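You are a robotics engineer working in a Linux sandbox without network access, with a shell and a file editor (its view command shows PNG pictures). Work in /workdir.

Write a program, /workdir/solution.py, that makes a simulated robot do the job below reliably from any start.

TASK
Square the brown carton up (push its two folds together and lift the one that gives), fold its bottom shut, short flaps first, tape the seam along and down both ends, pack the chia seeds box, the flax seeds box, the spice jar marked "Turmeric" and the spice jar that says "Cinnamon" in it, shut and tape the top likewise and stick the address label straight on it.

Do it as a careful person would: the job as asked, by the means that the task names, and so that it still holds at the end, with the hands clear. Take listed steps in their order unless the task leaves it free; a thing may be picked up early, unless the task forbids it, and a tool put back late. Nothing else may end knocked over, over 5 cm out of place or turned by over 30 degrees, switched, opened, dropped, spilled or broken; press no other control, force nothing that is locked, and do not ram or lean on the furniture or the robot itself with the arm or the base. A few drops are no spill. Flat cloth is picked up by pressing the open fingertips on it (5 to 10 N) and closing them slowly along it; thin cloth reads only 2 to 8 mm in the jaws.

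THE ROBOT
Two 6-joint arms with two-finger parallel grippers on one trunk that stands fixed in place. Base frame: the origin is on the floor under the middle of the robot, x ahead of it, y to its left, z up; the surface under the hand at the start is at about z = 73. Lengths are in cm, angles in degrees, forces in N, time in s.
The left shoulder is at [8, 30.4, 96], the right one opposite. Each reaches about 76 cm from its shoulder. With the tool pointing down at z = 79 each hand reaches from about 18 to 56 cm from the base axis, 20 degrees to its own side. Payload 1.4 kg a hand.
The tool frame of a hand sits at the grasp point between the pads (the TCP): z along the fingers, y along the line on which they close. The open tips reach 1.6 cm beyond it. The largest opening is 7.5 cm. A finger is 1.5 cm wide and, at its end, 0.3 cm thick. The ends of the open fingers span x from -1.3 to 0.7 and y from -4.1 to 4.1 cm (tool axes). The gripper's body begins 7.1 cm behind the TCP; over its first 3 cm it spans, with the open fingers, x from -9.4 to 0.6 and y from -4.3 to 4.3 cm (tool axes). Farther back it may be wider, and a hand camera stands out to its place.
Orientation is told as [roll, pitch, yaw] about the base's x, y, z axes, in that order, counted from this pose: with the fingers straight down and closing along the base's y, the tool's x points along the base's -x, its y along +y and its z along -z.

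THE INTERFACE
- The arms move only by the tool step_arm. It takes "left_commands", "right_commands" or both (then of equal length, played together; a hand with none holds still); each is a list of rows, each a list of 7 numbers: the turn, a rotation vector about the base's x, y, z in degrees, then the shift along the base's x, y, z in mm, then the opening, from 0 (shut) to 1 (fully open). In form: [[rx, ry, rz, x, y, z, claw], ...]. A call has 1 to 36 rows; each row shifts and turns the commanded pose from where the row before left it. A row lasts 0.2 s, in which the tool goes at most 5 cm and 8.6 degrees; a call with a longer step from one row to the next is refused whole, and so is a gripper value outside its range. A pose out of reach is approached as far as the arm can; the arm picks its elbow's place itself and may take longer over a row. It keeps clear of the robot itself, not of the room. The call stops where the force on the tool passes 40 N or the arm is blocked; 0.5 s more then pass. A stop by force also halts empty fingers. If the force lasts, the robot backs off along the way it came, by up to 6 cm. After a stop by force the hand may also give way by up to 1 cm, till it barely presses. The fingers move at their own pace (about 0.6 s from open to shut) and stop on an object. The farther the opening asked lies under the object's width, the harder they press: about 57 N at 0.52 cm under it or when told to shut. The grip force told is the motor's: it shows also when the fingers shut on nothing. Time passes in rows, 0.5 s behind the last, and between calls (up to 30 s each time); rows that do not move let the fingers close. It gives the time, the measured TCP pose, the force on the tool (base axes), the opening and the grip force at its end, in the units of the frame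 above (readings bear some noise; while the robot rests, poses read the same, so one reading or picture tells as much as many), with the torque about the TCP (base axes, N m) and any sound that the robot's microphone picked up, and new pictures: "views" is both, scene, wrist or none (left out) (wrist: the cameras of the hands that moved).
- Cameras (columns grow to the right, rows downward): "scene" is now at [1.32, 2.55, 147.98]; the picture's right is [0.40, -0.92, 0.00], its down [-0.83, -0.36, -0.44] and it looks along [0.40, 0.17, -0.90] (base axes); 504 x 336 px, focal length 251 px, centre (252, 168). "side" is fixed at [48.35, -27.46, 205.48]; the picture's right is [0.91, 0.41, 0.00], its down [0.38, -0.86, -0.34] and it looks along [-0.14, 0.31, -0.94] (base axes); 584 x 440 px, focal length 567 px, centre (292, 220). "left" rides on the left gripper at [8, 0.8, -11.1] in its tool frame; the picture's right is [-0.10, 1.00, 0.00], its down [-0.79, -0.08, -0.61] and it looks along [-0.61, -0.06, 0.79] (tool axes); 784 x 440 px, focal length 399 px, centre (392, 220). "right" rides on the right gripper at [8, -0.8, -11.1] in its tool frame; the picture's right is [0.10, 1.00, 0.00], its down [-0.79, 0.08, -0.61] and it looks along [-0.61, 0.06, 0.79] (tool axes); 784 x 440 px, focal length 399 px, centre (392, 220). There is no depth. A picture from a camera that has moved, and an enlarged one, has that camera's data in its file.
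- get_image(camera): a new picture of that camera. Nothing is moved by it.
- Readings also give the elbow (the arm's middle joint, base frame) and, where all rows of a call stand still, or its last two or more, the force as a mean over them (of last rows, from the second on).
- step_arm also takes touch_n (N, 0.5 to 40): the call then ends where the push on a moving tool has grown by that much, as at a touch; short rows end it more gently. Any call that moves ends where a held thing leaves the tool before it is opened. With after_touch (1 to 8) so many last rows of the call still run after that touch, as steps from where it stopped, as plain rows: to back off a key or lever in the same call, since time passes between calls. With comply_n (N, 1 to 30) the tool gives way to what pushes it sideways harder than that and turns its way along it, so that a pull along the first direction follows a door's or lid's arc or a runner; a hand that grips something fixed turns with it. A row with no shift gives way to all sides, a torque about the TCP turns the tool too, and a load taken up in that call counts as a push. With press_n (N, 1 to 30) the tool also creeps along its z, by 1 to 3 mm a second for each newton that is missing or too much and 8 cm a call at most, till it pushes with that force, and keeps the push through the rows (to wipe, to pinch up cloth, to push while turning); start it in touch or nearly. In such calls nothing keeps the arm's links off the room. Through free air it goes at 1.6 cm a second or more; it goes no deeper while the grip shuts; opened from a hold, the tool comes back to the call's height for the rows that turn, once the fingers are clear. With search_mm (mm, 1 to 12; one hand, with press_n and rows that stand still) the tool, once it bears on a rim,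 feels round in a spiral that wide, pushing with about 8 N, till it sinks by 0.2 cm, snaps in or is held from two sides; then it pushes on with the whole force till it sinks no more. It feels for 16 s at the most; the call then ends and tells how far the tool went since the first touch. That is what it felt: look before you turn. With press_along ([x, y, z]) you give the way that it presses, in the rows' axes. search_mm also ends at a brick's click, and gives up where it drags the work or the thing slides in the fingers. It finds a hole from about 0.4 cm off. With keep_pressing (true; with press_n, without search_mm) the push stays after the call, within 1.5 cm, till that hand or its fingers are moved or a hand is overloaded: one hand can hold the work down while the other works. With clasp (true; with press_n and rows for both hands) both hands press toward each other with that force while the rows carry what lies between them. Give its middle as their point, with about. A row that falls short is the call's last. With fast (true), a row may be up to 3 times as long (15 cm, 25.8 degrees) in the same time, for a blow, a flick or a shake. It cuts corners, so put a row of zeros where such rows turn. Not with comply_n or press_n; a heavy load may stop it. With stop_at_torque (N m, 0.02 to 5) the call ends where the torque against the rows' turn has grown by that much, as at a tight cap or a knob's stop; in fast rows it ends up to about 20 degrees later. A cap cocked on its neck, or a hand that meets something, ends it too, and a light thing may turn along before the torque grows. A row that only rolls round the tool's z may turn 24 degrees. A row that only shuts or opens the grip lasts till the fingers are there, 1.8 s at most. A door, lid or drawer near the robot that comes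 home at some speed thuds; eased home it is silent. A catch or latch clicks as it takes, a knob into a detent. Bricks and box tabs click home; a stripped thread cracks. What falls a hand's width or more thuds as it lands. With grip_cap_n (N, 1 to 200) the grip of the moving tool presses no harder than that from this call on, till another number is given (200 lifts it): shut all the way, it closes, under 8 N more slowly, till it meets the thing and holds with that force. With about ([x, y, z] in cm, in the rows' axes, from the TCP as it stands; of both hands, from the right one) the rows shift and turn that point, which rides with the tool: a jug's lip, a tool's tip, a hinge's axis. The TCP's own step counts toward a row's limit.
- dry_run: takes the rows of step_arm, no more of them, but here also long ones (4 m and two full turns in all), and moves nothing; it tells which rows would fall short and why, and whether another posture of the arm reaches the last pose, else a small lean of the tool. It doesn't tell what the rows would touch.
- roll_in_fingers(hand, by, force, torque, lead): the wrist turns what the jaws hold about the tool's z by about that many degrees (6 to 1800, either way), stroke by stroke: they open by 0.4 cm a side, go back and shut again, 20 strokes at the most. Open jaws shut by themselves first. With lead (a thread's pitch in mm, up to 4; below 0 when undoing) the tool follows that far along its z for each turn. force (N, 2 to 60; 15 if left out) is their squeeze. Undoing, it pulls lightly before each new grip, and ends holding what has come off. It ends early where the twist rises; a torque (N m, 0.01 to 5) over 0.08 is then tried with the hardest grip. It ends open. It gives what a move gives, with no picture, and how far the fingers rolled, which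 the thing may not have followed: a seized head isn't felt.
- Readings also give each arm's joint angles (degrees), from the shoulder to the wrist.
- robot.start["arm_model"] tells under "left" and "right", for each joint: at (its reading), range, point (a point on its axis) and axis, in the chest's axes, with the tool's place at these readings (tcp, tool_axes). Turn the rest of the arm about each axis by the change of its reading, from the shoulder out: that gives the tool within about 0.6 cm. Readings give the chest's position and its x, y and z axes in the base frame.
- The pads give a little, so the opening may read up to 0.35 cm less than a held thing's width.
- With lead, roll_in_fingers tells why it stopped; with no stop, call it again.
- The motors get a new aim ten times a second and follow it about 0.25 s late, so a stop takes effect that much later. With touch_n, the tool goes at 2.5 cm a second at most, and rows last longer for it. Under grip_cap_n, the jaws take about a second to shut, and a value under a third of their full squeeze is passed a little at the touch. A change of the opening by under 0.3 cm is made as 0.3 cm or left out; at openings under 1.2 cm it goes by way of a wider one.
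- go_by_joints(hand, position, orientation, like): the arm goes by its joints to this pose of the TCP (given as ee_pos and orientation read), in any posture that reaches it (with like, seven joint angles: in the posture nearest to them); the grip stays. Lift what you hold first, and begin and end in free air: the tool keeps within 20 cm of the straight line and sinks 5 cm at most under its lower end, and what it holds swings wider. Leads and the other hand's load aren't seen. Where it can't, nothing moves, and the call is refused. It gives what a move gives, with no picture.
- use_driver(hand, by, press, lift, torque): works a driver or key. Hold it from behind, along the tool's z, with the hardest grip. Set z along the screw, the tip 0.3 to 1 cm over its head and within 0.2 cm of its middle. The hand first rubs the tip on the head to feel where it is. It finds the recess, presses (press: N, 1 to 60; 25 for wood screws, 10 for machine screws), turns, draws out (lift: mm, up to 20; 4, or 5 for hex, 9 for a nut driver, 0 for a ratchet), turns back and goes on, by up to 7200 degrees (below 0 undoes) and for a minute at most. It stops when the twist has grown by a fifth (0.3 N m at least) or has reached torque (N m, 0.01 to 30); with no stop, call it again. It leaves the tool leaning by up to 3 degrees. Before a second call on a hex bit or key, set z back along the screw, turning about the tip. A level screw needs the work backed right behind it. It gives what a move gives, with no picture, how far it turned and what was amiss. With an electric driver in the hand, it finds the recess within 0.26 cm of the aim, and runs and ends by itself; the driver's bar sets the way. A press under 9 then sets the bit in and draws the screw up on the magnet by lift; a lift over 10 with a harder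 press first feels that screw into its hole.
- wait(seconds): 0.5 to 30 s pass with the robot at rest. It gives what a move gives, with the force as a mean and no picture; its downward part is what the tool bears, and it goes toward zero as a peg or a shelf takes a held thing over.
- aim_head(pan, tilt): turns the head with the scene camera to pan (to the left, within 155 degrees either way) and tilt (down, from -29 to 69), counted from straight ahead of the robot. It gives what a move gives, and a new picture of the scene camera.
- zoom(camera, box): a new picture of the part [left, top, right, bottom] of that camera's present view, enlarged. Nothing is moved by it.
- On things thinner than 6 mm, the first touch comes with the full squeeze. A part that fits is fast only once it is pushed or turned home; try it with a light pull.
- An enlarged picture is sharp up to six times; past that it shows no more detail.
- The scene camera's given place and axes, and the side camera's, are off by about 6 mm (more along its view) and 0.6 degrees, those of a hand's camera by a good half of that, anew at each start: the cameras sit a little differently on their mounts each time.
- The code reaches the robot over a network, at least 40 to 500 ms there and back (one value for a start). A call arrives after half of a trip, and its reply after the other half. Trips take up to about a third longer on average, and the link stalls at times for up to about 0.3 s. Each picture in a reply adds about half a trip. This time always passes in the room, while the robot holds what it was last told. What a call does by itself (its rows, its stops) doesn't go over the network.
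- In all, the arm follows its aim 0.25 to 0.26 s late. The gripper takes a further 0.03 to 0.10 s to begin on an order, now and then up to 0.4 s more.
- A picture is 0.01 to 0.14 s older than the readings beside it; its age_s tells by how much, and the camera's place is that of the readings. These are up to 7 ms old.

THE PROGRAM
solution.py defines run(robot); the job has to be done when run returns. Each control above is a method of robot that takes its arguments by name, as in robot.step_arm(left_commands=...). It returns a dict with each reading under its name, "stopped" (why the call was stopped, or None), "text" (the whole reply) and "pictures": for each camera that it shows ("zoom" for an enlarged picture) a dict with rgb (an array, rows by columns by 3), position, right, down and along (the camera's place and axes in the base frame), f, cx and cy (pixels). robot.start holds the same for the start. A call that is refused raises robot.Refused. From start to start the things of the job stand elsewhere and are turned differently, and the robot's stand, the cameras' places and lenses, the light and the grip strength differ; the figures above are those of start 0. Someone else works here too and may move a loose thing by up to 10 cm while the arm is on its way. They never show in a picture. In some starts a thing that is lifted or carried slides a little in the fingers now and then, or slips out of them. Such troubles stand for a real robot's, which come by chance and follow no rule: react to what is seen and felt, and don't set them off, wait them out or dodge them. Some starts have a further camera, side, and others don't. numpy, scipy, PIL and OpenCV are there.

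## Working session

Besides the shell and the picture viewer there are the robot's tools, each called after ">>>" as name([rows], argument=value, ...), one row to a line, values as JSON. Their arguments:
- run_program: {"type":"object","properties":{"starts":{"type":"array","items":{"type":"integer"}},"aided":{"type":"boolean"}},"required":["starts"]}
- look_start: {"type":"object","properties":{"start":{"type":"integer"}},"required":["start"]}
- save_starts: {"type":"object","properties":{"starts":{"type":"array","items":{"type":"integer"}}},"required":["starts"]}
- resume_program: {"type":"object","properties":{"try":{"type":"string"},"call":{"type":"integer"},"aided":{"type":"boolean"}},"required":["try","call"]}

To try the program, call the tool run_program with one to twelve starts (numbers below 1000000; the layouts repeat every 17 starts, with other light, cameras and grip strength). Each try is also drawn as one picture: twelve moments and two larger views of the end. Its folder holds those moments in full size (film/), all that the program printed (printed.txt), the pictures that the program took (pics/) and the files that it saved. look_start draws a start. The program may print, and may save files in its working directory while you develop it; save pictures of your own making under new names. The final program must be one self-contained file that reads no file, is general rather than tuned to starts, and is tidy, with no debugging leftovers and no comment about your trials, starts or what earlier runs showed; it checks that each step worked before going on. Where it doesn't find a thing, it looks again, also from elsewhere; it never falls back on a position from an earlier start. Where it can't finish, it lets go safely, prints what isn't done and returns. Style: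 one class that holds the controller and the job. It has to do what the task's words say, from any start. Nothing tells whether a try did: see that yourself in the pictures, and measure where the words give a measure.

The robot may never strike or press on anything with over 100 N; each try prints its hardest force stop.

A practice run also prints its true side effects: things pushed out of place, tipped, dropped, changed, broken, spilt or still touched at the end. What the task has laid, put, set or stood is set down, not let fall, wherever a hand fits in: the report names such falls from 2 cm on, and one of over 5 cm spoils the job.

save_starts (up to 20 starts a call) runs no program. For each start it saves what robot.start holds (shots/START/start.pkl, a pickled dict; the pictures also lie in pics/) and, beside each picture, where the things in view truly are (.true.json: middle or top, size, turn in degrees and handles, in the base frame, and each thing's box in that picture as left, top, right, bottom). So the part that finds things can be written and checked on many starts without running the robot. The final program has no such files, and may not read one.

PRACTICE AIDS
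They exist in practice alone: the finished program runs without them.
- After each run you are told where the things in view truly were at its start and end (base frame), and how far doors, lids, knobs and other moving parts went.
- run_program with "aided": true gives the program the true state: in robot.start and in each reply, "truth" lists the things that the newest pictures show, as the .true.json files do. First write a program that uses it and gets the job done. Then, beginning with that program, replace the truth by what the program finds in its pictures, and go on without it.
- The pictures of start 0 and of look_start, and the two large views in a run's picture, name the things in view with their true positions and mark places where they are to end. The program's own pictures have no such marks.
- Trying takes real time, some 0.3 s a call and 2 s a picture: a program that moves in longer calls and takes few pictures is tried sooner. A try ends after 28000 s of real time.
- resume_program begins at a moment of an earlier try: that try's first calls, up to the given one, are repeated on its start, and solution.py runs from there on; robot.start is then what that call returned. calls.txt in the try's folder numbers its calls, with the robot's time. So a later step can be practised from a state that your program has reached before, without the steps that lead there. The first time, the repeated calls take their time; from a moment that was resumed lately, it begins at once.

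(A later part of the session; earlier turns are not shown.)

```bash
cd /workdir && cat > /tmp/a.py <<'E'
import glob,re
rows=[]
for f in sorted(glob.glob('runs/0[78]*/log.txt')):
    L=open(f).read().splitlines()
    for i,l in enumerate(L):
        if re.match(r'\[\d+\] (11pack|02stan)',l):
            pre=[x for x in L[:i] if ' up [' in x]
            post=[x for x in L[i+1:] if ' up [' in x or 'STOP' in x]
            if not pre or not post: continue
            g=lambda x:[float(v) for v in re.search(r'up \[([^\]]*)\]',x).group(1).split()] if ' up [' in x else 'STOP'
            a=g(pre[-1]); rows.append((max(a[0],a[2]),f[5:-8],l.split()[1][:2],a,g(post[0]),re.findall(r'(?:back|front)[TB]=-?\d+',pre[-1])))
for r in sorted(rows,key=lambda r:-r[0])[:22]: print(r)
print(len(rows)); import numpy as np; print(np.percentile([r[0] for r in rows],[10,50,75,90]))
E
python3 /tmp/a.py; sed -n '/^def flap_frame/,/^def moved/p' src/b_models.py | head -90; grep -n "^LENGTH\|^FLAP\|^BOARD\|^PLACES\|^GOODS" -A1 src/b_models.py
```

```text
(6.0, '087_start87', '11', [6.0, -2.0, -0.0, -3.0], 'STOP', [])
(3.0, '083_start71', '02', [1.0, -1.0, 3.0, 3.0], [-1.0, 27.0, 0.0, -0.0], [])
(3.0, '083_start72', '02', [3.0, -3.0, 1.0, 2.0], [3.0, 26.0, -2.0, 2.0], [])
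(3.0, '083_start72', '11', [3.0, -2.0, -2.0, -1.0], [3.0, 59.0, -3.0, 59.0], [])
(3.0, '087_start152', '11', [3.0, -2.0, -3.0, -2.0], [3.0, 59.0, -3.0, 58.0], [])
(3.0, '087_start97', '02', [3.0, -2.0, 3.0, 2.0], [1.0, 26.0, -4.0, -1.0], [])
(2.0, '070_start25', '11', [2.0, -3.0, -1.0, 2.0], [3.0, 59.0, -2.0, 55.0], [])
(2.0, '070_start32', '11', [2.0, -2.0, -2.0, 1.0], [2.0, 59.0, -2.0, 59.0], [])
(2.0, '079_start45', '02', [2.0, -0.0, -3.0, 3.0], [1.0, 26.0, -4.0, 2.0], [])
(2.0, '079_start46', '02', [2.0, -2.0, -2.0, 0.0], [1.0, 22.0, -4.0, -1.0], [])
(2.0, '079_start46', '11', [2.0, -2.0, -1.0, 1.0], [3.0, 59.0, -1.0, 59.0], [])
(2.0, '079_start47', '11', [2.0, -0.0, -0.0, -3.0], [3.0, 59.0, -1.0, 59.0], [])
(2.0, '082_start56', '02', [-1.0, -1.0, 2.0, 1.0], [-1.0, 24.0, -3.0, 0.0], [])
(2.0, '082_start57', '11', [2.0, -3.0, 1.0, -1.0], [1.0, 59.0, 1.0, 59.0], [])
(2.0, '082_start65', '02', [-1.0, -1.0, 2.0, 0.0], [-1.0, 25.0, -3.0, 1.0], [])
(2.0, '083_start82', '11', [2.0, -3.0, -3.0, -0.0], [2.0, 58.0, -3.0, 60.0], [])
(2.0, '087_start95', '11', [2.0, -3.0, -0.0, 2.0], [2.0, 59.0, -2.0, 60.0], [])
(2.0, '087_start97', '11', [2.0, -1.0, -31.0, -1.0], [3.0, 59.0, -33.0, 59.0], [])
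(2.0, '087_start99', '11', [0.0, -3.0, 2.0, 1.0], [1.0, 58.0, -2.0, 60.0], [])
(1.0, '070_start19', '02', [-1.0, -1.0, 1.0, -0.0], [-2.0, 64.0, -2.0, 62.0], [])
(1.0, '070_start19', '11', [0.0, -2.0, 1.0, -1.0], [-0.0, 59.0, 2.0, 58.0], [])
(1.0, '070_start23', '02', [-0.0, -1.0, 1.0, -0.0], [-1.0, 64.0, -1.0, 62.0], [])
83
[0. 1. 1. 2.]
def flap_frame(carton, wall, angle, end=1):
    """A frame in the middle of a flap's crease, with z along the flap and y off its inner face."""
    crease = HEIGHT / 2 - BOARD * (wall % 2)
    return wall_frames(carton)[wall] @ turn(Y, 90 - 90 * end) @ shift(crease * Z) @ turn(X, -np.asarray(angle))


def carton_panels(carton):
    panels = {}
    for wall, frame in enumerate(wall_frames(carton)):
        half, crease = (WIDTH if wall % 2 else LENGTH) / 2, HEIGHT / 2 - BOARD * (wall % 2)
        panels['wall', wall] = box(frame, (-half, -BOARD, -crease), (half, 0, crease))
        for name, end in (('upper', 1), ('lower', -1)):
            panels[name, wall] = box(flap_frame(carton, wall, carton[name][wall], end),
                                     (.2 - half, -BOARD, 0), (half - .2, 0, FLAP))
    return panels


def carton_middle(carton):
    """The middle of the tube in the carton's frame."""
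    return WIDTH / 2 * np.array([cos(carton['skew']), sin(carton['skew']) - 1, 0])


def carton_top(carton):
    """A frame in the middle of the shut upper flaps' outer face, with x along their seam."""
    return carton['frame'] @ shift(carton_middle(carton) + (HEIGHT / 2 + BOARD) * Z)


def carton_solids(carton):
    return list(carton_panels(carton).values())


def moved(carton, offset=(0, 0, 0), yaw=0):
4:LENGTH, WIDTH, HEIGHT, BOARD, FLAP, FLUTE = 18., 13., 9.6, .35, 6.5, .772
5-NEAR, RIGHT, FAR, LEFT = range(4)
--
222:PLACES = {'chia seeds box': (3.3, 2.4), 'flax seeds box': (-3.3, 2.4), 'turmeric jar': (3.3, -3.5), 'cinnamon jar': (-3.3, -3.5)}
223-JARS = 'turmeric jar', 'cinnamon jar'
```

View /workdir/runs/087_start98/film.png

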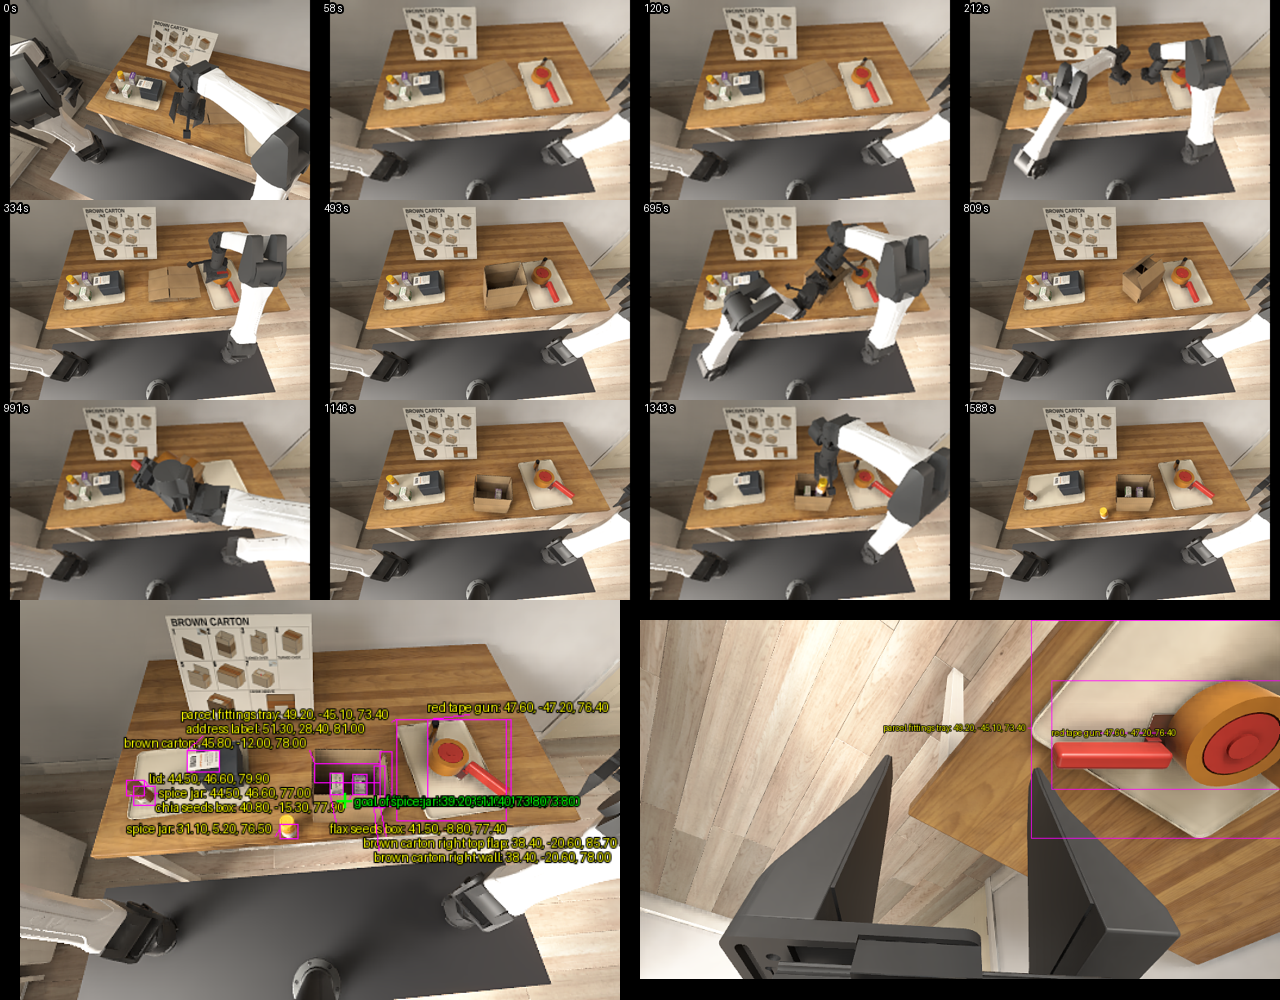

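```bash
cd /workdir && sed 's/  */ /g' runs/087_start98/log.txt | grep -v "^ confirm\|^ overlap\|^ roll" | cut -c1-250 | sed -n '3,90p'; ls runs/087_start98/film
```

```text
[66] 00looktablover t=171 real=267 cpu=33
 pinned 0.13 0.22
 m q=1.32 at [49.9 -7.1 79.8] yaw -93.1 skew 19 up [-0. 0. -0. 0.] [115] C=[50.2, -6.7, 73.2] yaw -93.0 tilt 0
 m q=1.33 at [50.4 -8.6 79.8] yaw -89.6 skew 83 up [-0. 0. -0. 0.] [127] C=[50.7, -8.4, 73.2] yaw -89.0 tilt 0 rightW=83
 m q=1.32 at [ 51.2 -10.3 79.8] yaw -85.7 skew 88 up [ 0. 0. -0. 0.] [141] C=[51.6, -10.1, 73.2] yaw -86.0 tilt 0
[141] 01squaup t=450 real=657 cpu=46
 m q=1.24 at [ 40.5 -15.6 84.3] yaw -85.6 skew 86 up [-0. -1. 0. -1.] [156] C=[33.9, -15.8, 84.4] yaw -85.0 tilt 90 rightW=84
[156] 02stanbottup t=491 real=717 cpu=49
 m q=1.23 at [ 40.5 -15.3 84.3] yaw -84.8 skew 85 up [-0. 23. -3. -1.] [171] C=[33.9, -15.6, 84.4] yaw -84.0 tilt 90 rightB=27 rightW=84
 m q=1.23 at [ 40.6 -15.5 84.3] yaw -84.2 skew 85 up [-2. 23. -4. 27.] [186] C=[34.0, -15.9, 84.4] yaw -84.0 tilt 90 rightB=27 rightW=84
 m q=1.29 at [ 40.4 -15.3 84.3] yaw -84.3 skew 86 up [ 1. 63. -4. 58.] [199] C=[34.1, -15.8, 84.4] yaw -84.0 tilt 90 rightB=63
[199] 03foldshorbottflap t=617 real=904 cpu=57
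 m q=1.12 at [ 47.5 -18.2 84.3] yaw -47.4 skew 87 up [ 2. 63. -3. 58.] [213] C=[42.8, -22.5, 84.4] yaw -47.0 tilt 90
 m q=1.12 at [ 46.9 -17.9 84.3] yaw -49.5 skew 88 up [-16. 90. 35. 87.] [234] C=[41.9, -21.9, 84.4] yaw -49.0 tilt 90 frontB=-16
 m q=1.22 at [ 47.2 -17.7 84.3] yaw -51.4 skew 90 up [42. 86. 28. 86.] [251] C=[42.3, -21.6, 84.4] yaw -51.0 tilt 90 frontB=40
 m q=1.29 at [ 47.2 -17.6 84.3] yaw -52.5 skew 90 up [41. 85. 42. 86.] [266] C=[42.2, -21.5, 84.4] yaw -52.0 tilt 90 frontB=39
 m q=1.25 at [ 47.3 -18.3 84.3] yaw -48.1 skew 90 up [43. 84. 42. 86.] [279] C=[42.6, -22.5, 84.4] yaw -48.0 tilt 90 frontB=41
[279] 04foldlongbottflap t=841 real=1279 cpu=70
 gun [ 0.01 -0.06 -0.11 -0.11 1.36 0.02] 0.51
 m q=1.13 at [ 48.1 -18.2 84.3] yaw -44.3 skew 90 up [89. 84. 89. 86.] [344] C=[43.7, -22.8, 84.4] yaw -44.0 tilt 90 backB=90 frontB=90 leftB=90 rightB=90 rightW=90
 tape [-1.4 -0.6 -1.42 -0.57]
[345] 05tapebott t=1011 real=1548 cpu=76
 m q=1.35 at [ 49.2 -15.8 79.8] yaw -90.7 skew 90 up [-0. 0. 0. 0.] [356] C=[49.4, -15.6, 86.5] yaw -91.0 tilt 180 backB=90 frontB=90 leftB=90 rightW=90
[356] 06tipover t=1046 real=1587 cpu=79
 m q=1.28 at [ 38.2 -10.8 78.2] yaw -99.5 skew 90 up [ 0. -1. -1. -1.] [370] C=[45.0, -11.6, 78.0] yaw -99.0 tilt 90 backB=90 frontB=90 rightB=90 rightW=90
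[370] 07stanupri t=1088 real=1630 cpu=82
 chia seeds box True left 0.55 [-0.64 -0. -0.77] [ 40. -14.4 73.7]
 check [-0.26 -0.26 0.84] 0.37 103.18
 width 3.60 [ 0.04 -0.06 0.31]
 down [ 1.01 -0.47 1.63]
 m q=1.23 at [ 38.2 -10.8 78.2] yaw -99.1 skew 90 up [ 0. -1. -1. -2.] [392] C=[45.1, -11.6, 78.0] yaw -99.0 tilt 90 rightW=90
 packed [3.59 1.59] -2.52 0.48
 m q=1.23 at [ 38.8 -11. 78.2] yaw -98.5 skew 90 up [ 2. -1. -2. -2.] [408] C=[45.8, -11.7, 78.0] yaw -98.0 tilt 90 rightW=90
 packed [3.58 1.72] -0.34 0.47
 m q=1.22 at [ 39.3 -11.2 78.2] yaw -98.2 skew 90 up [ 2. -1. -2. -2.] [424] C=[46.3, -11.9, 78.0] yaw -98.0 tilt 90 rightW=90
 packed [3.71 1.88] 0.81 0.47
[425] 08packchiaseedbox t=1222 real=1755 cpu=89
 flax seeds box True left 0.76 [-0.5 -0. -0.87] [42.08 -8.48 73.7 ]
 check [-0.51 -0.5 -0.52] 0.36 111.94
 width 3.55 [ 0.11 -0.02 0.3 ]
 down [ 0.22 -0.18 0.82]
 m q=1.18 at [ 39.3 -11.2 78.2] yaw -98.2 skew 90 up [ 2. -2. -2. -3.] [446] C=[46.3, -11.9, 78.0] yaw -98.0 tilt 90 rightW=90
 packed [-2.83 2.21] -0.19 0.58
[447] 09packflaxseedbox t=1273 real=1810 cpu=91
 turmeric jar False left 1.00 [-0.26 -0. -0.97] [31. 5. 73.]
 check [ 0.01 -0.65 0. ] 0.34 239.41
 width 3.80 [ 0.05 -0.12 0.06]
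 down [-0.06 0.07 0.02]
 turmeric jar 1 right 0.37 [-0.17 -0. -0.98] [ 35.33 -13.92 73.7 ]
 check [-0.28 0.01 0.03] 0.43 237.71
 width 3.83 [ 0.01 -0.04 -0.03]
[477] in ['pack', 'carry_goods', 'steer']
 TROUBLE something is in the way of the right hand
 TROUBLE did not find the turmeric jar
 TROUBLE did not find the turmeric jar
 TROUBLE did not find the turmeric jar
 TROUBLE did not find the turmeric jar
Gave up: did not find the turmeric jar. Not done: pack the turmeric jar, pack the cinnamon jar, fold the short top flaps, fold the long top flaps, tape the top, stick the label on, put the tape gun back, take the hands away
00_0s.png
01_58s.png
02_120s.png
03_212s.png
04_334s.png
05_493s.png
06_695s.png
07_809s.png
08_991s.png
09_1146s.png
10_1343s.png
11_1588s.png
```

```bash
cd /workdir && sed -n '/^def \|^    def /p' tools/data.py; sed -n '370,392p;455,500p' runs/087_start98/calls.txt | awk '{printf "%s:%s ", $1,$4}'; echo; ls runs/087_start98/pics | awk -F_ '$1>=370' | grep png | tr '\n' ' '; sed -n '/def find_thing(/,/def find_gun/p' src/f_survey.py
```

```text
def samples(run):
def pic(run, call):
370:get_image 371:step_arm 372:step_arm 373:step_arm 374:get_image 375:zoom 376:step_arm 377:step_arm 378:step_arm 379:step_arm 380:step_arm 381:step_arm 382:step_arm 383:step_arm 384:step_arm 385:step_arm 386:step_arm 387:step_arm 388:step_arm 389:step_arm 390:step_arm 391:zoom 392:get_image 455:step_arm 456:step_arm 457:step_arm 458:step_arm 459:step_arm 460:step_arm 461:step_arm 462:step_arm 463:step_arm 464:step_arm 465:step_arm 466:get_image 467:zoom 468:step_arm 469:step_arm 470:step_arm 471:step_arm 472:step_arm 473:step_arm 474:step_arm 475:step_arm 476:step_arm 477:step_arm 478:step_arm 479:step_arm 480:step_arm 481:step_arm 482:step_arm 483:step_arm 484:step_arm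 485:step_arm 486:zoom 487:zoom 488:zoom 489:zoom 490:zoom 491:zoom 492:step_arm 493:step_arm 494:get_image 495:step_arm 496:get_image 497:step_arm 498:step_arm 499:get_image 500:step_arm 
387_zoom.png 388_scene.png 389_zoom.png 393_zoom.png 399_zoom.png 400_scene.png 405_zoom.png 413_zoom.png 414_scene.png 418_left.png 419_zoom.png 435_zoom.png 436_scene.png 437_zoom.png 451_zoom.png 452_scene.png 453_zoom.png 467_zoom.png 468_scene.png 469_zoom.png 472_left.png 473_zoom.png 489_zoom.png 490_scene.png 491_zoom.png 494_left.png 495_zoom.png 510_right.png 511_zoom.png 531_zoom.png 532_zoom.png 533_zoom.png 534_zoom.png 535_zoom.png 536_zoom.png 539_left.png 541_left.png 544_left.png 546_left.png 548_left.png 551_left.png 557_zoom.png 558_zoom.png 559_zoom.png 560_zoom.png 561_zoom.png 562_zoom.png 564_left.png 566_left.png 568_left.png 570_left.png 572_left.png 574_left.png 580_zoom.png 581_zoom.png 582_zoom.png 583_zoom.png 584_zoom.png 585_zoom.png 587_left.png 590_left.png 592_left.png 594_left.png 596_left.png 598_left.png 603_zoom.png 604_zoom.png 605_zoom.png 606_zoom.png 607_zoom.png 608_zoom.png 610_left.png 612_left.png 614_left.png 617_left.png 619_left.png 622_left.png 628_zoom.png     def find_thing(self, name, picture):
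        """Looks for one of the goods, or for the label, on and around their tray."""
        level, tone, model, yaws = THINGS[name]
        tray = self.solids['trays'][0]
        middle = tray[0][:2, 3]
        points = table_grid(middle - 28, middle + 28, .5, level)
        off_tray = box_distance(points * (1, 1, 0) + TABLE * Z, tray)
        image = cv2.GaussianBlur(top_view(picture, points), (0, 0), 1.4)
        image -= np.median(image[(off_tray < .1) & (abs(self.paleness(image) - 1) < .3)], 0)
        points, image = points[off_tray < 6], image[off_tray < 6]
        washed_out = np.outer([1, .8, .6], tone)[:, None]
        likeness = -.5 * np.nan_to_num(np.linalg.norm((image - washed_out) * (.4, 1, 2), axis=-1).min(0), nan=1)
        others = [solid for other in (*THINGS, 'card') if other != name for solid in self.solids.get(other, [])]
        for solid in others:
            likeness[box_distance(points - Z, solid) < 1] = -1
        points, likeness = points[likeness > -.3], likeness[likeness > -.3]
        if not len(points):
            raise Trouble('did not find the ' + name)
        scores = np.array([scan(picture, model, np.r_[middle, yaw], points - (*middle, level)) for yaw in yaws]) + likeness
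        found = []
        for _ in range(4):
            k, i = np.unravel_index(scores.argmax(), scores.shape)
            scores[abs(wrap(np.subtract(yaws, yaws[k]), len(yaws) * 15))[:, None] + 20 * np.linalg.norm(points - points[i], axis=1) < 45] = -9
            values, quality = fit_model([dict(picture, solids=others)], self.model_of(name, points[i]),
                                        (*points[i, :2], yaws[k]), (.6, .6, 8), (.3, .15, .08))
            found.append((quality + likeness[i], values))
        quality, values = max(found, key=lambda fit: fit[0])
        if quality < .1:
            raise Trouble('did not find the ' + name)
        self.note_thing(name, values)

    def survey(self):
        """Looks the table over, calibrates cameras and arms, and finds everything."""
        self.head = self.call('aim_head', pan=-5, tilt=63)['pictures']['scene']
        self.park()
        reference = self.overview()
        self.search(self.find_flat_carton, reference, WORK_SPOT)
        views = self.hand_views('left', WORK_SPOT) + self.hand_views('right', WORK_SPOT)
        self.calibrate(reference, views)
        self.find_all(seen_from(reference, camera_pose(reference) @ self.head_error))
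        self.solids['unknown'] = []
        self.calibrate(reference, views, self.touch_table('left') + self.touch_table('right'))
        self.find_all(self.overview())

    def find_all(self, picture):
        self.search(self.find_flat_carton, picture, WORK_SPOT)
        self.find_furniture(picture)
        self.search(self.find_gun, picture, self.solids['trays'][1][0][:3, 3])
        self.find_things(THINGS, picture)

    def find_things(self, names, picture):
        for name in names:
            self.search(lambda view: self.find_thing(name, view), picture, self.solids['trays'][0][0][:3, 3])

    def look(self, points, scale=3):
        """A picture of the points from the head that knows what hides them."""
        balls = [self.balls(hand, self.hand_angles(hand), self.width(hand)) for hand in SIDE]
        return dict(self.photo(points, scale), balls=tuple(np.concatenate(part) for part in zip(*balls)))

    def clear_view(self, points):
        """Takes the arms out of the head's sight of the points."""
        for hand in SIDE:
            centres, radii = self.balls(hand)
            if hidden(self.head['position'], points, [], (centres, radii + 1.5)).any():
                self.park(hand)

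    def for_carton(self, picture):
        """The picture with what else stands in it, and a likeness for each pixel: 1 for card or tape, -1 for the table."""
        others = [solid for name in (*THINGS, 'tape gun') for solid in self.solids[name]]
        image = cv2.GaussianBlur(tones(picture['rgb']), (0, 0), 1)
        likeness = np.interp(self.paleness(image), (-.8, -.55, -.4, .08, .2, .62, .8), (1, 0, -1, -1, 1, 1, -.1))
        likeness *= np.interp(image[..., 0] - np.median(image[..., 0]), (-1, -.5), (0, 1))
        likeness = cv2.morphologyEx(likeness.astype(np.float32), cv2.MORPH_OPEN, np.ones((4, 4)))
        off_table = box(np.eye(4), (10, -90, TABLE - .1), (self.table_edge + .5, 60, TABLE))
        return dict(picture, solids=others, likeness=likeness * uncovered(picture) * ~silhouette(picture, [off_table, *others]))

    @staticmethod
    def fit_carton(picture, carton, reach=2., turned=4., skew=3., flaps=0.):
        """Corrects a state's pose, skew and upper flaps, which may be off by so much. Returns how well it fits, and it."""
        def changed(values):
            return dict(moved(carton, (*values[:2], 0), values[2]), skew=carton['skew'] + values[3],
                        upper=carton['upper'] + values[4:])

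        def model(values):
            return outline(carton_solids(changed(values)))

        steps = np.arange(-2 * reach, 2 * reach + .1, .6)
        offsets = np.column_stack(grid(steps, steps, [0]))
        guesses = []
        for yaw in np.linspace(-2, 2, 2 * int(turned / 2) + 1) * turned:
            scores = scan(picture, model, np.r_[0, 0, yaw, np.zeros(5)], offsets)
            guess = np.r_[offsets[scores.argmax(), :2], yaw, np.zeros(5)]
            guesses.append((scores.max() + overlap(picture, model(guess)[1]) / 2, guess))
        guesses = [guess for _, guess in sorted(guesses, key=lambda guess: -guess[0])[:3]] + [np.zeros(8)]
        spread = np.r_[.8, .8, 3, skew, np.broadcast_to(0 if carton.get('taped') else flaps, 4)] + .01
        values, _ = fit_best([picture], model, guesses, spread, keep=2)
        doubt = 0
        for wall in () if carton.get('taped') else (uppermost(carton),) if lying(carton) else (NEAR, FAR):
            angle = flute_angle(picture, changed(values), wall)
            if angle is not None and (angle < -12 or not lying(carton)):
                values[4 + wall], spread[4 + wall] = angle - carton['upper'][wall], .01
            elif not lying(carton) and changed(values)['upper'][wall] < 65:
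                doubt += .08
        values, quality = fit_model([picture], model, values, spread / 8, (.08,))
        return quality + overlap(picture, model(values)[1]) - doubt, changed(values)

    def find_carton(self, *states):
        """Searches the table for the carton, which is in one of some states or in a variant of them."""
        self.park()
        picture = self.for_carton(self.look(corners(box(np.eye(4), (18, -46, TABLE), (72, 16, TABLE + 20)))))
        coarse, guesses = shrunk(picture, 3), []
        for state in itertools.chain(*map(variants, states)):
            state = moved(state, (WORK_SPOT - state['frame'][:3, 3]) * (1, 1, 0))
            state = moved(state, slide_over(coarse, carton_solids(state)))
            turns = [moved(state, yaw=yaw) for yaw in range(-90, 90, 10)]
            turns = [moved(turned, slide_over(coarse, carton_solids(turned))) for turned in turns]
            guesses += sorted(((overlap(coarse, carton_solids(turned)), turned) for turned in turns), key=lambda g: -g[0])[:2]
        fits = [self.fit_carton(picture, guess, .6, 2.5, 7 * (guess['lower'].min() < 80),
                                12 * (guess['upper'] < 85) * (not lying(guess)))
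                for _, guess in sorted(guesses, key=lambda guess: -guess[0])[:8]]
        quality, carton = max(fits, key=lambda fit: fit[0])
        self.note('SEARCH', quality, carton)
        if quality < .9:
            raise Trouble('lost sight of the carton')
        self.carton = carton

    def check_carton(self, *others, **spreads):
        """Measures the carton. If it is not as expected it is searched for, also in other states."""
        points = np.concatenate([corners(solid) for solid in carton_solids(self.carton)])
        self.clear_view(points)
        picture = self.for_carton(self.look(points + (points - points.mean(0)) * .25))
        quality, carton = self.fit_carton(picture, self.carton, **spreads)
        self.note('m', quality, carton)
        if quality > (1.25 if lying(carton) else 1.04):
            self.carton = carton
        else:
            self.find_carton(self.carton, *others)

    def confirm(self, name, solids, model):
        """Makes sure, with the hands already near, that a thing has not been moved. Returns the picture."""
        picture = self.look(np.concatenate([corners(solid) for solid in solids]))
        picture['balls'] = picture['balls'][0], picture['balls'][1] + .3
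        picture['solids'] = [solid for other in (*THINGS, 'tape gun') if other != name for solid in self.solids[other]]
        _, quality = fit_model([picture], lambda v: model(shift((*v, 0))), (0, 0), (.3, .3), (.18, .08))
        seen = edge_points(picture, model, np.eye(4), .08)[2]
        self.note('confirm', name, quality * (seen + 10) / (seen + 1e-9), int(seen))
        if seen > 60 and quality < .12 * seen / (seen + 10):
            raise Trouble(f'the {name} is no longer where it was')
        return picture

    def confirm_carton(self):
        def model(change):
            return outline(carton_solids(dict(self.carton, frame=change @ self.carton['frame'])))

        solids = carton_solids(self.carton)
        share = overlap(self.for_carton(self.confirm('carton', solids, model)), solids)
        self.note('overlap', share)
        if share < .35:
            raise Trouble('the carton is no longer where it was')
```

```bash
cd /workdir && cat > /tmp/a.py <<'E'
import cv2, numpy as np
P='/workdir/runs/087_start98/'
ims=[cv2.imread(P+'pics/%s_zoom.png'%n) for n in (413,435,467,489)]
print([i.shape for i in ims])
ims=[cv2.resize(i,(640,int(640*i.shape[0]/i.shape[1]))) for i in ims]
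h=max(i.shape[0] for i in ims); ims=[np.pad(i,((0,h-i.shape[0]),(0,0),(0,0))) for i in ims]
cv2.imwrite('view/a.png',np.vstack([np.hstack(ims[:2]),np.hstack(ims[2:])]))
E
python3 /tmp/a.py
```

```text
[(336, 504, 3), (336, 504, 3), (336, 504, 3), (336, 504, 3)]
```

View /workdir/view/a.png

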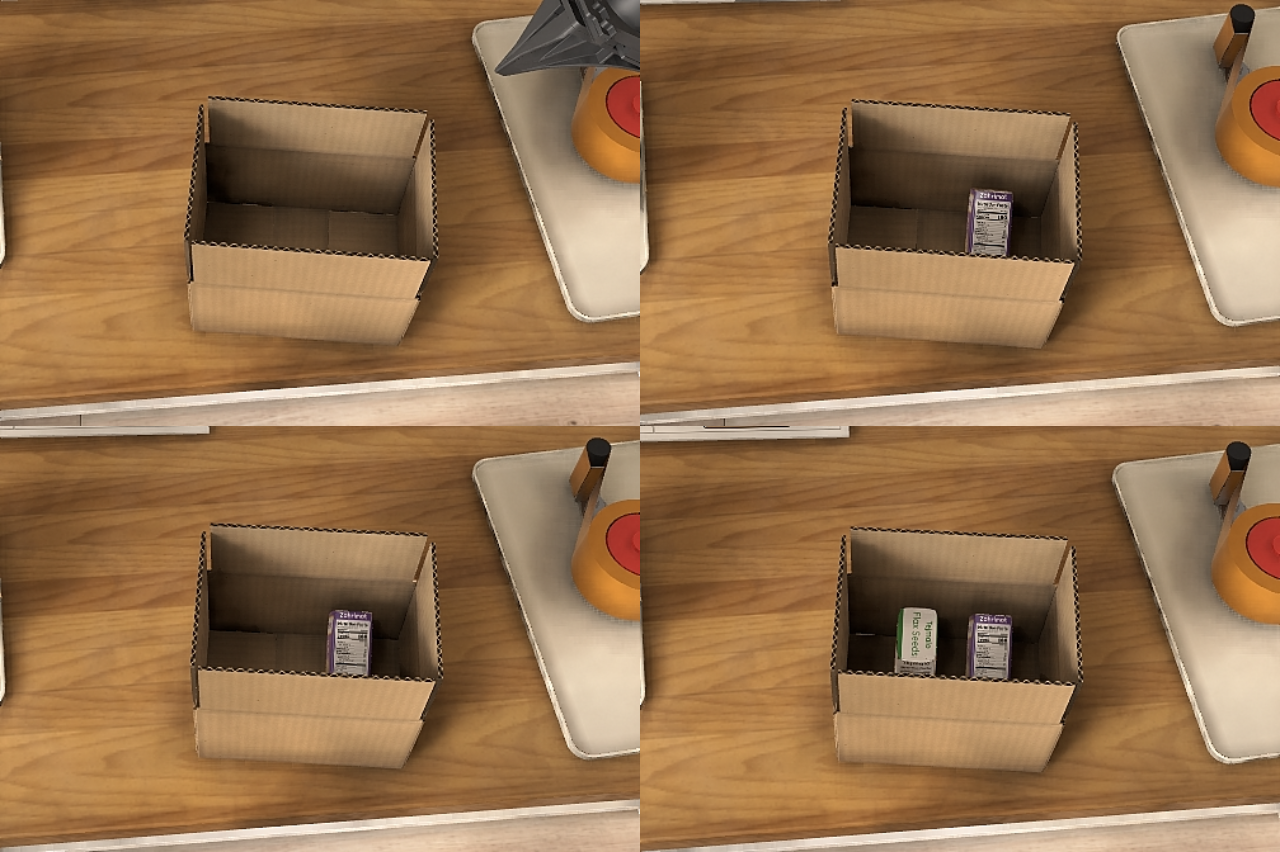

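```bash
cd /workdir; sed -n '/^PLACES/,$p' src/b_models.py; grep -n "GOODS_HEIGHT *=\|PACKET\|^def packet_model" -A2 src/b_models.py | head -30; cat > /tmp/a.py <<'E'
import glob,re
for f in sorted(glob.glob('runs/0[78]*/log.txt')):
    L=open(f).read().splitlines(); out=[]
    for i,l in enumerate(L):
        if re.match(r'\s+(chia|flax) seeds box (True|1) ',l):
            blk=' '.join(L[i:i+5])
            w=re.search(r'width ([\d.]+) \[([^\]]*)',blk); d=re.search(r'down \[([^\]]*)',blk)
            if w and d: out.append('%s %s z%+.2f dn%+.2f'%(l.split()[5].strip('[')[:5] if 0 else re.search(r'\[ *(-?[\d.]+)',l).group(1),w.group(1),float(w.group(2).split()[2]),float(d.group(1).split()[2])))
    if out: print(f[5:-8],' | '.join(out))
E
python3 /tmp/a.py
```

```text
PLACES = {'chia seeds box': (3.3, 2.4), 'flax seeds box': (-3.3, 2.4), 'turmeric jar': (3.3, -3.5), 'cinnamon jar': (-3.3, -3.5)}
JARS = 'turmeric jar', 'cinnamon jar'
WORK_SPOT = np.array([42, -18, TABLE])
# Where (x, y, yaw) the arms are best able to work on the standing carton.
FOLDING_PLACE, TAPING_PLACE, PACKING_PLACE = (40, -16, -85), (47.5, -18, -47), (34.5, -11, -100)


122:PACKET_SIZE, JAR_RADIUS, GOODS_HEIGHT = (5.6, 3.6), 2.15, 7.4
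123-LABEL_SIZE, FEEDER_HEIGHT = (9., 5.8), 7.5
124-# The tape gun lies on its side, with x towards its nose; it tapes with its -y ahead.
--
138:def packet_model(values, floor=TRAY_FLOOR):
139:    return outline([slab(standing(*values, floor), np.subtract(PACKET_SIZE, .2), GOODS_HEIGHT - .1)])
140-
141-
--
148:    return slab(frame, (4.1, 4.1) if jar else PACKET_SIZE, GOODS_HEIGHT)
149-
150-
070_start19 -0.57 3.53 z+0.05 dn+0.08 | -0.57 3.53 z-0.07 dn-0.09
070_start22 -0.5 3.56 z-0.11 dn-0.14 | -0.5 3.56 z-0.06 dn+0.21
070_start23 -0.57 3.57 z+0.21 dn+0.10 | -0.57 3.57 z+0.03 dn+0.04
070_start24 -0.5 3.58 z+0.21 dn+0.12 | -0.57 3.54 z+0.06 dn+0.70
070_start25 -0.5 3.53 z-0.07 dn-0.15 | -0.42 3.57 z-0.23 dn-0.10
070_start27 -0.5 3.55 z-0.22 dn-0.26 | -0.5 3.55 z+0.10 dn+0.18
070_start32 -0.5 3.54 z-0.40 dn-0.22 | -0.57 3.54 z+0.22 dn+0.18
070_start33 -0.57 3.51 z+0.14 dn+0.47 | -0.5 3.56 z+0.11 dn+0.05
079_start36 -0.57 3.51 z+0.05 dn+0.06 | -0.57 3.51 z+0.12 dn+0.15
079_start38 -0.42 3.57 z+0.31 dn+0.30 | -0.57 3.54 z-0.06 dn-0.07
079_start45 -0.57 3.58 z+0.13 dn+0.09 | -0.5 3.53 z+0.23 dn+0.18
079_start46 -0.57 3.54 z+0.20 dn+0.21 | -0.5 3.54 z-0.01 dn-0.05
079_start47 -0.64 3.57 z+0.07 dn+0.11 | -0.5 3.54 z+0.25 dn+0.30
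079_start48 -0.57 3.57 z+0.73 dn+0.79 | -0.57 3.57 z+0.06 dn+0.07
079_start49 -0.5 3.57 z+0.03 dn-0.49 | -0.64 3.55 z-0.22 dn-0.11
079_start50 -0.57 3.53 z+0.09 dn-0.01 | -0.5 3.53 z+0.08 dn+0.03
082_start56 -0.5 3.53 z-0.35 dn-0.11 | -0.5 3.58 z+0.13 dn+0.19
082_start57 -0.57 3.55 z+0.29 dn+0.21 | -0.5 3.52 z+0.01 dn+0.03
082_start60 -0.42 3.53 z-0.08 dn+0.08 | -0.57 3.53 z+0.05 dn+0.06
083_start69 -0.57 3.58 z-0.30 dn-0.21 | -0.57 3.52 z+0.33 dn+0.29
083_start70 -0.57 3.55 z+0.17 dn+0.06 | -0.5 3.53 z+0.18 dn+0.13
083_start71 -0.57 3.53 z+0.07 dn+0.13 | -0.57 3.53 z+0.07 dn-0.06
083_start72 -0.42 3.56 z+0.02 dn+0.10 | -0.57 3.54 z-0.22 dn-0.26
083_start75 -0.5 3.55 z-0.14 dn+0.39 | -0.57 3.55 z-0.18 dn-0.08
083_start76 -0.5 3.53 z-0.14 dn-0.17 | -0.42 3.56 z-0.11 dn-0.21
083_start79 -0.57 3.53 z+0.00 dn-0.12 | -0.5 3.57 z-0.02 dn-0.05
083_start82 -0.5 3.55 z+0.67 dn+0.82 | -0.57 3.53 z+0.11 dn+0.20
083_start83 -0.5 3.54 z+0.07 dn+0.13 | -0.64 3.52 z+0.13 dn+0.41
087_start152 -0.57 3.58 z+0.19 dn+0.40 | -0.5 3.54 z+0.26 dn+0.18
087_start85 -0.57 3.56 z+0.02 dn+0.30 | -0.5 3.56 z-0.05 dn+0.05
087_start86 -0.57 3.53 z-0.12 dn-0.21 | -0.5 3.55 z+0.12 dn-0.11
087_start87 -0.57 3.52 z-0.07 dn-0.03 | -0.5 3.52 z+0.11 dn+0.06
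087_start90 -0.5 3.55 z+0.08 dn-0.12 | -0.57 3.60 z+0.08 dn+0.15
087_start91 -0.57 3.59 z+0.09 dn-0.01 | -0.57 3.55 z+0.11 dn+0.01
087_start94 -0.42 3.55 z+0.17 dn+0.27 | -0.5 3.52 z-0.07 dn-0.06
087_start95 -0.5 3.52 z-0.23 dn-0.23 | -0.57 3.55 z-0.13 dn-0.00
087_start97 -0.26 3.54 z-0.28 dn+0.11 | -0.34 3.52 z-0.03 dn-0.07
087_start98 -0.64 3.60 z+0.31 dn+1.63 | -0.5 3.55 z+0.30 dn+0.82
087_start99 -0.5 3.55 z+0.62 dn+0.71 | -0.57 3.52 z+0.00 dn+0.04
```

```bash
cd /workdir && cat > /tmp/a.py <<'E'
exec(open('tools/restore.py').read().split("if __name__=='__main__':\n  for")[0])
import inspect
for run,call in (('087_start98',370),('087_start87',477)):
  b=restore(run,call)
  for name in ('chia seeds box','flax seeds box'):
    heading, inset, tilt = grid([-90], [0, .25], [0, 15, 28, 40])
    along, across = PLACES[name]
    places = carton_top(b.carton) @ standing(along - np.sign(along) * inset, across, heading, -HEIGHT)
    lifts, shares = np.array([HEIGHT + FLAP + 1.2, 13, 9, 5, 2.5, 0]), np.array([1, .85, .65, .45, .28, .12])
    obstacles = b.obstacles(['table', name] + [('lower', wall) for wall in range(4)])
    hand,side='left',1
    axis = np.cross(unit((places[0, :3, 3] - (6, 30 * side, 0)) * (1, 1, 0)), Z)
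    lowered = (shift(np.outer(lifts, Z) + places[:, None, :3, 3]) @ turn(axis, np.outer(tilt, shares), 6.5 * Z) @ pose(places[:, None, :3, :3]))
    print(run,name)
    for off in (0,.6,1.1,1.6,2):
        print('  ',off,[round(float(b.goods_plan(hand,name,lean,off,lowered,obstacles,tilt/500+inset/2)['lowering']),2) for lean in range(15,51,5)])
E
python3 /tmp/a.py; sed -n '/^def goods_load/,/^def /p' src/b_models.py; sed -n '/^def tool/,/^def /p' src/a_geometry.py
```

```text
087_start98 chia seeds box
   0 [-0.79, -0.59, -0.51, -0.05, -0.36, 0.03, -0.38, 0.09]
   0.6 [-0.65, -0.78, -0.36, 0.08, 0.05, 0.01, 0.12, -0.29]
   1.1 [-0.57, -0.76, -0.12, 0.13, 0.27, 0.04, 0.28, -0.61]
   1.6 [-0.94, -0.36, 0.26, 0.27, 0.27, 0.28, -0.04, -0.89]
   2 [-0.71, -0.17, 0.27, 0.27, 0.52, 0.55, -0.27, -1.07]
087_start98 flax seeds box
   0 [-0.7, -0.57, -0.52, -0.03, -0.37, 0.03, -0.36, 0.09]
   0.6 [-0.63, -0.76, -0.41, 0.16, 0.06, 0.01, 0.14, -0.29]
   1.1 [-0.56, -0.59, -0.1, 0.26, 0.3, 0.04, 0.28, -0.61]
   1.6 [-0.87, -0.49, 0.21, 0.4, 0.53, 0.28, -0.04, -0.89]
   2 [-0.65, -0.16, 0.4, 0.53, 0.52, 0.52, -0.27, -1.07]
087_start87 chia seeds box
   0 [-0.68, -0.6, -0.52, -0.06, 0.01, 0.02, 0.06, -0.25]
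   0.6 [-0.67, -0.77, -0.34, 0.16, 0.35, 0.05, 0.25, -0.64]
   1.1 [-0.58, -0.78, -0.13, 0.3, 0.58, 0.32, -0.07, -0.91]
   1.6 [-0.94, -0.37, 0.25, 0.3, 0.62, 0.48, -0.34, -1.1]
   2 [-0.72, -0.18, 0.3, 0.3, 0.76, 0.24, -0.53, -1.18]
087_start87 flax seeds box
   0 [-0.69, -0.58, -0.52, -0.04, 0.02, 0.02, 0.07, -0.25]
   0.6 [-0.64, -0.61, -0.42, 0.16, 0.35, 0.05, 0.25, -0.64]
   1.1 [-0.57, -0.67, -0.11, 0.43, 0.58, 0.32, -0.07, -0.91]
   1.6 [-0.88, -0.42, 0.21, 0.65, 0.62, 0.43, -0.34, -1.1]
   2 [-0.69, -0.16, 0.4, 0.64, 0.64, 0.24, -0.53, -1.18]
def goods_load(jar, grip):
    """What a hand has to know of a jar or packet that it holds."""
    if jar:
        balls = np.array([(0, 0, z, JAR_RADIUS) for z in (.8, 3, 5.2)])
    else:
        balls = np.array([(2.1 * x, 1.1 * y, z, .8) for x in (1, -1) for y in (1, -1) for z in (.5, 3.7, 6.8)])
    frame = np.linalg.inv(grip)
    return {'frame': frame, 'weight': 1., 'centre': apply(frame, 3.5 * Z),
            'balls': np.column_stack([apply(frame, balls[:, :3]), balls[:, 3]])}


def feeder_model(values, floor=TRAY_FLOOR):
def tool(along, camera_side, tip):
    """The pose of a hand whose fingers point along a direction and end at a point."""
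    z = unit(along)
    y = unit(np.cross(z, camera_side))
    return pose(np.stack(np.broadcast_arrays(np.cross(y, z), y, z), -1), tip - TIP * z)


def pushing(frame, force, at=TIP * Z, torque=0):
```

View /workdir/runs/087_start151/film.png

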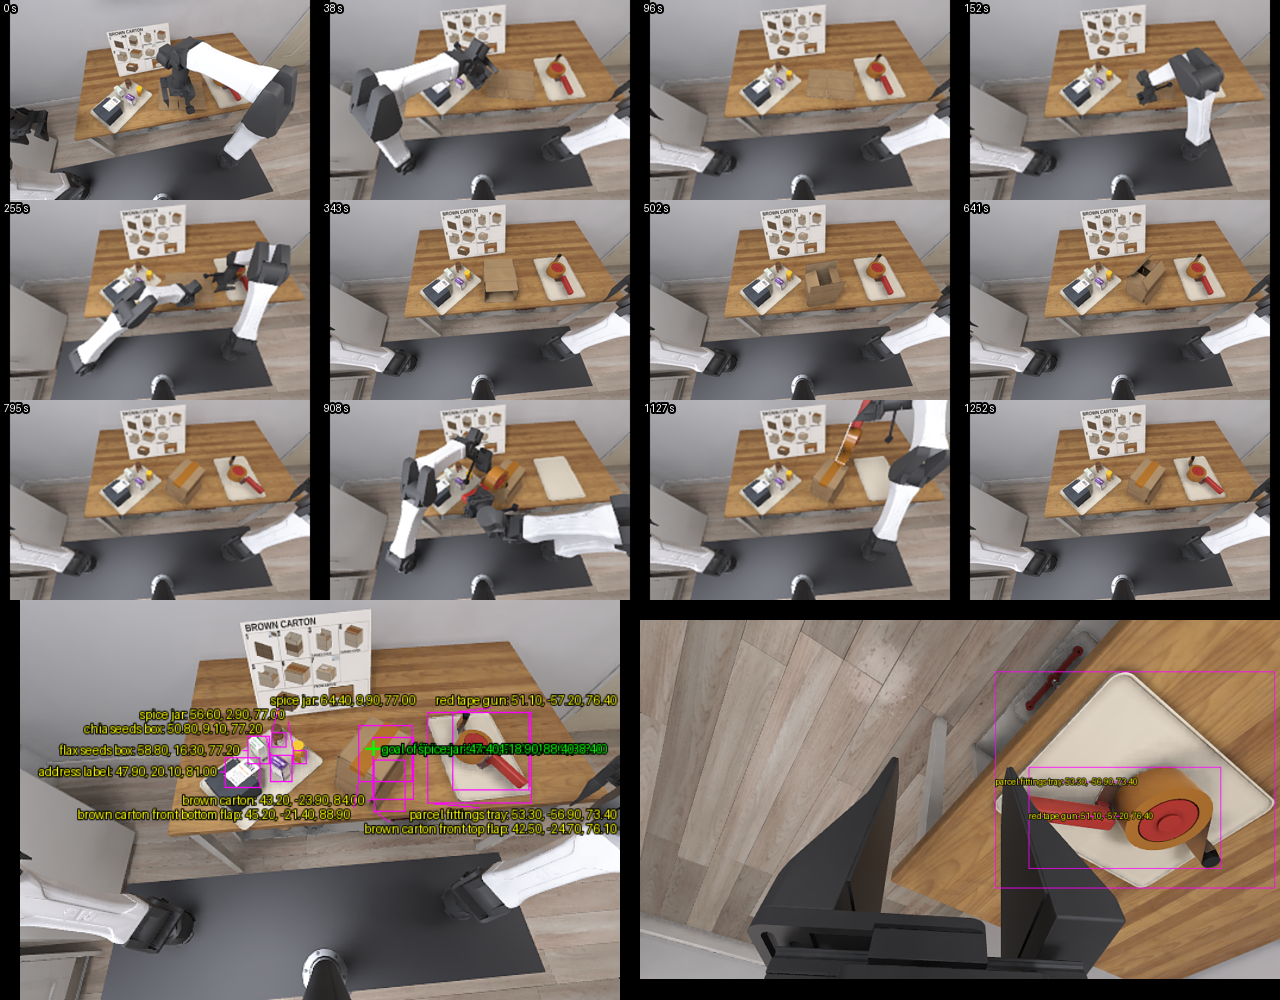

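```bash
cd /workdir && sed 's/  */ /g' runs/087_start151/log.txt | grep -v "^ confirm\|^ overlap" | cut -c1-220 | sed -n '3,42p'
```

```text
[66] 00looktablover t=160 real=255 cpu=34
 pinned 0.15 0.23
 m q=1.32 at [ 49.5 -14.9 79.8] yaw -93.9 skew 18 up [ 0. 0. 0. -0.] [105] C=[48.9, -14.9, 73.2] yaw -93.0 tilt 0
 m q=1.37 at [ 49.8 -15.1 79.8] yaw -92.6 skew 90 up [-0. -0. -0. -0.] [119] C=[49.1, -15.2, 73.2] yaw -92.0 tilt 0
[119] 01squaup t=341 real=506 cpu=41
 m q=1.20 at [ 43.5 -15.6 84.3] yaw -85.7 skew 89 up [-0. -2. -2. -0.] [133] C=[35.8, -16.0, 84.4] yaw -85.0 tilt 90 rightW=87
[133] 02stanbottup t=379 real=570 cpu=44
 m q=1.18 at [ 43.5 -15.2 84.3] yaw -84.0 skew 88 up [-0. 24. -3. -1.] [148] C=[35.8, -15.8, 84.4] yaw -83.0 tilt 90 rightB=28 rightW=87
 m q=1.21 at [ 43.4 -15.4 84.3] yaw -84.4 skew 87 up [ 1. 23. -2. 28.] [163] C=[35.9, -16.0, 84.4] yaw -83.0 tilt 90 rightB=28 rightW=86
 m q=1.30 at [ 43.4 -15.3 84.3] yaw -83.7 skew 87 up [-0. 61. -5. 63.] [176] C=[36.0, -16.0, 84.4] yaw -83.0 tilt 90 rightB=62
[176] 03foldshorbottflap t=500 real=768 cpu=52
 m q=1.18 at [ 47.3 -18.4 84.3] yaw -47.4 skew 87 up [-1. 61. -4. 63.] [190] C=[41.5, -22.8, 84.4] yaw -47.0 tilt 90
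 m q=1.14 at [ 48.1 -18.1 84.3] yaw -44.4 skew 88 up [-6. 90. 43. 89.] [210] C=[42.5, -22.8, 84.0] yaw -44.0 tilt 88
 m q=1.19 at [ 48.3 -18.1 84.3] yaw -44.9 skew 89 up [37. 87. 35. 88.] [227] C=[42.8, -22.8, 84.0] yaw -44.0 tilt 88 frontB=42
[227] 04foldlongbottflap t=638 real=994 cpu=60
 gun [ 0.44 -0.15 -0.46 -0.63 1.13 -0.2 ] 0.50
 roll [12.88 0.2 -3.74] 
 roll [10.07 0.12 -3.78] rip
 roll [9.18 0.32 0.61] rip
 roll [11.14 0.16 0.3 ] 
 roll [6.87 0.17 1.03] 
 roll [ 6.53 -0.13 0.97] rip
 roll [ 2.27 -0.16 0.97] rip, rip
 roll [-8.12 -0.53 0.89] rip, rip, rip, rip rip,
 roll [-11.99 0.3 -0.34] 
 roll [-7.54 -1.8 1.04] rip
[272] in ['tape_shut', 'tape_seam', 'roll_tape']
 TROUBLE the roller got stuck
 SEARCH q=1.10 at [ 48.1 -18.2 84.3] yaw -44.0 skew 89 up [90. 90. 90. 90.] [294] C=[42.7, -23.1, 84.0] yaw -44.0 tilt 88 frontB=90 frontT=-23
 tape [-1.27 -0.48 -0.53 -0.5 ]
 gun [ 0.57 -0.04 -0.28 -0.41 0.93 -0.42] 0.48
 roll [12.78 0.09 -3.62] 
 roll [10.53 0.24 -3.49] rip
 roll [9.4 0.51 0.75] rip
 roll [10.79 0.38 0.27] rip
 roll [7.12 0.26 0.96] 
 roll [6.71 0.07 0.89] 
 roll [ 2.26 -0.21 0.87] rip, rip
 roll [-8.33 -0.34 0.9 ] rip, rip, rip, rip, rip
 roll [-11.98 0.18 -0.51] 
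```

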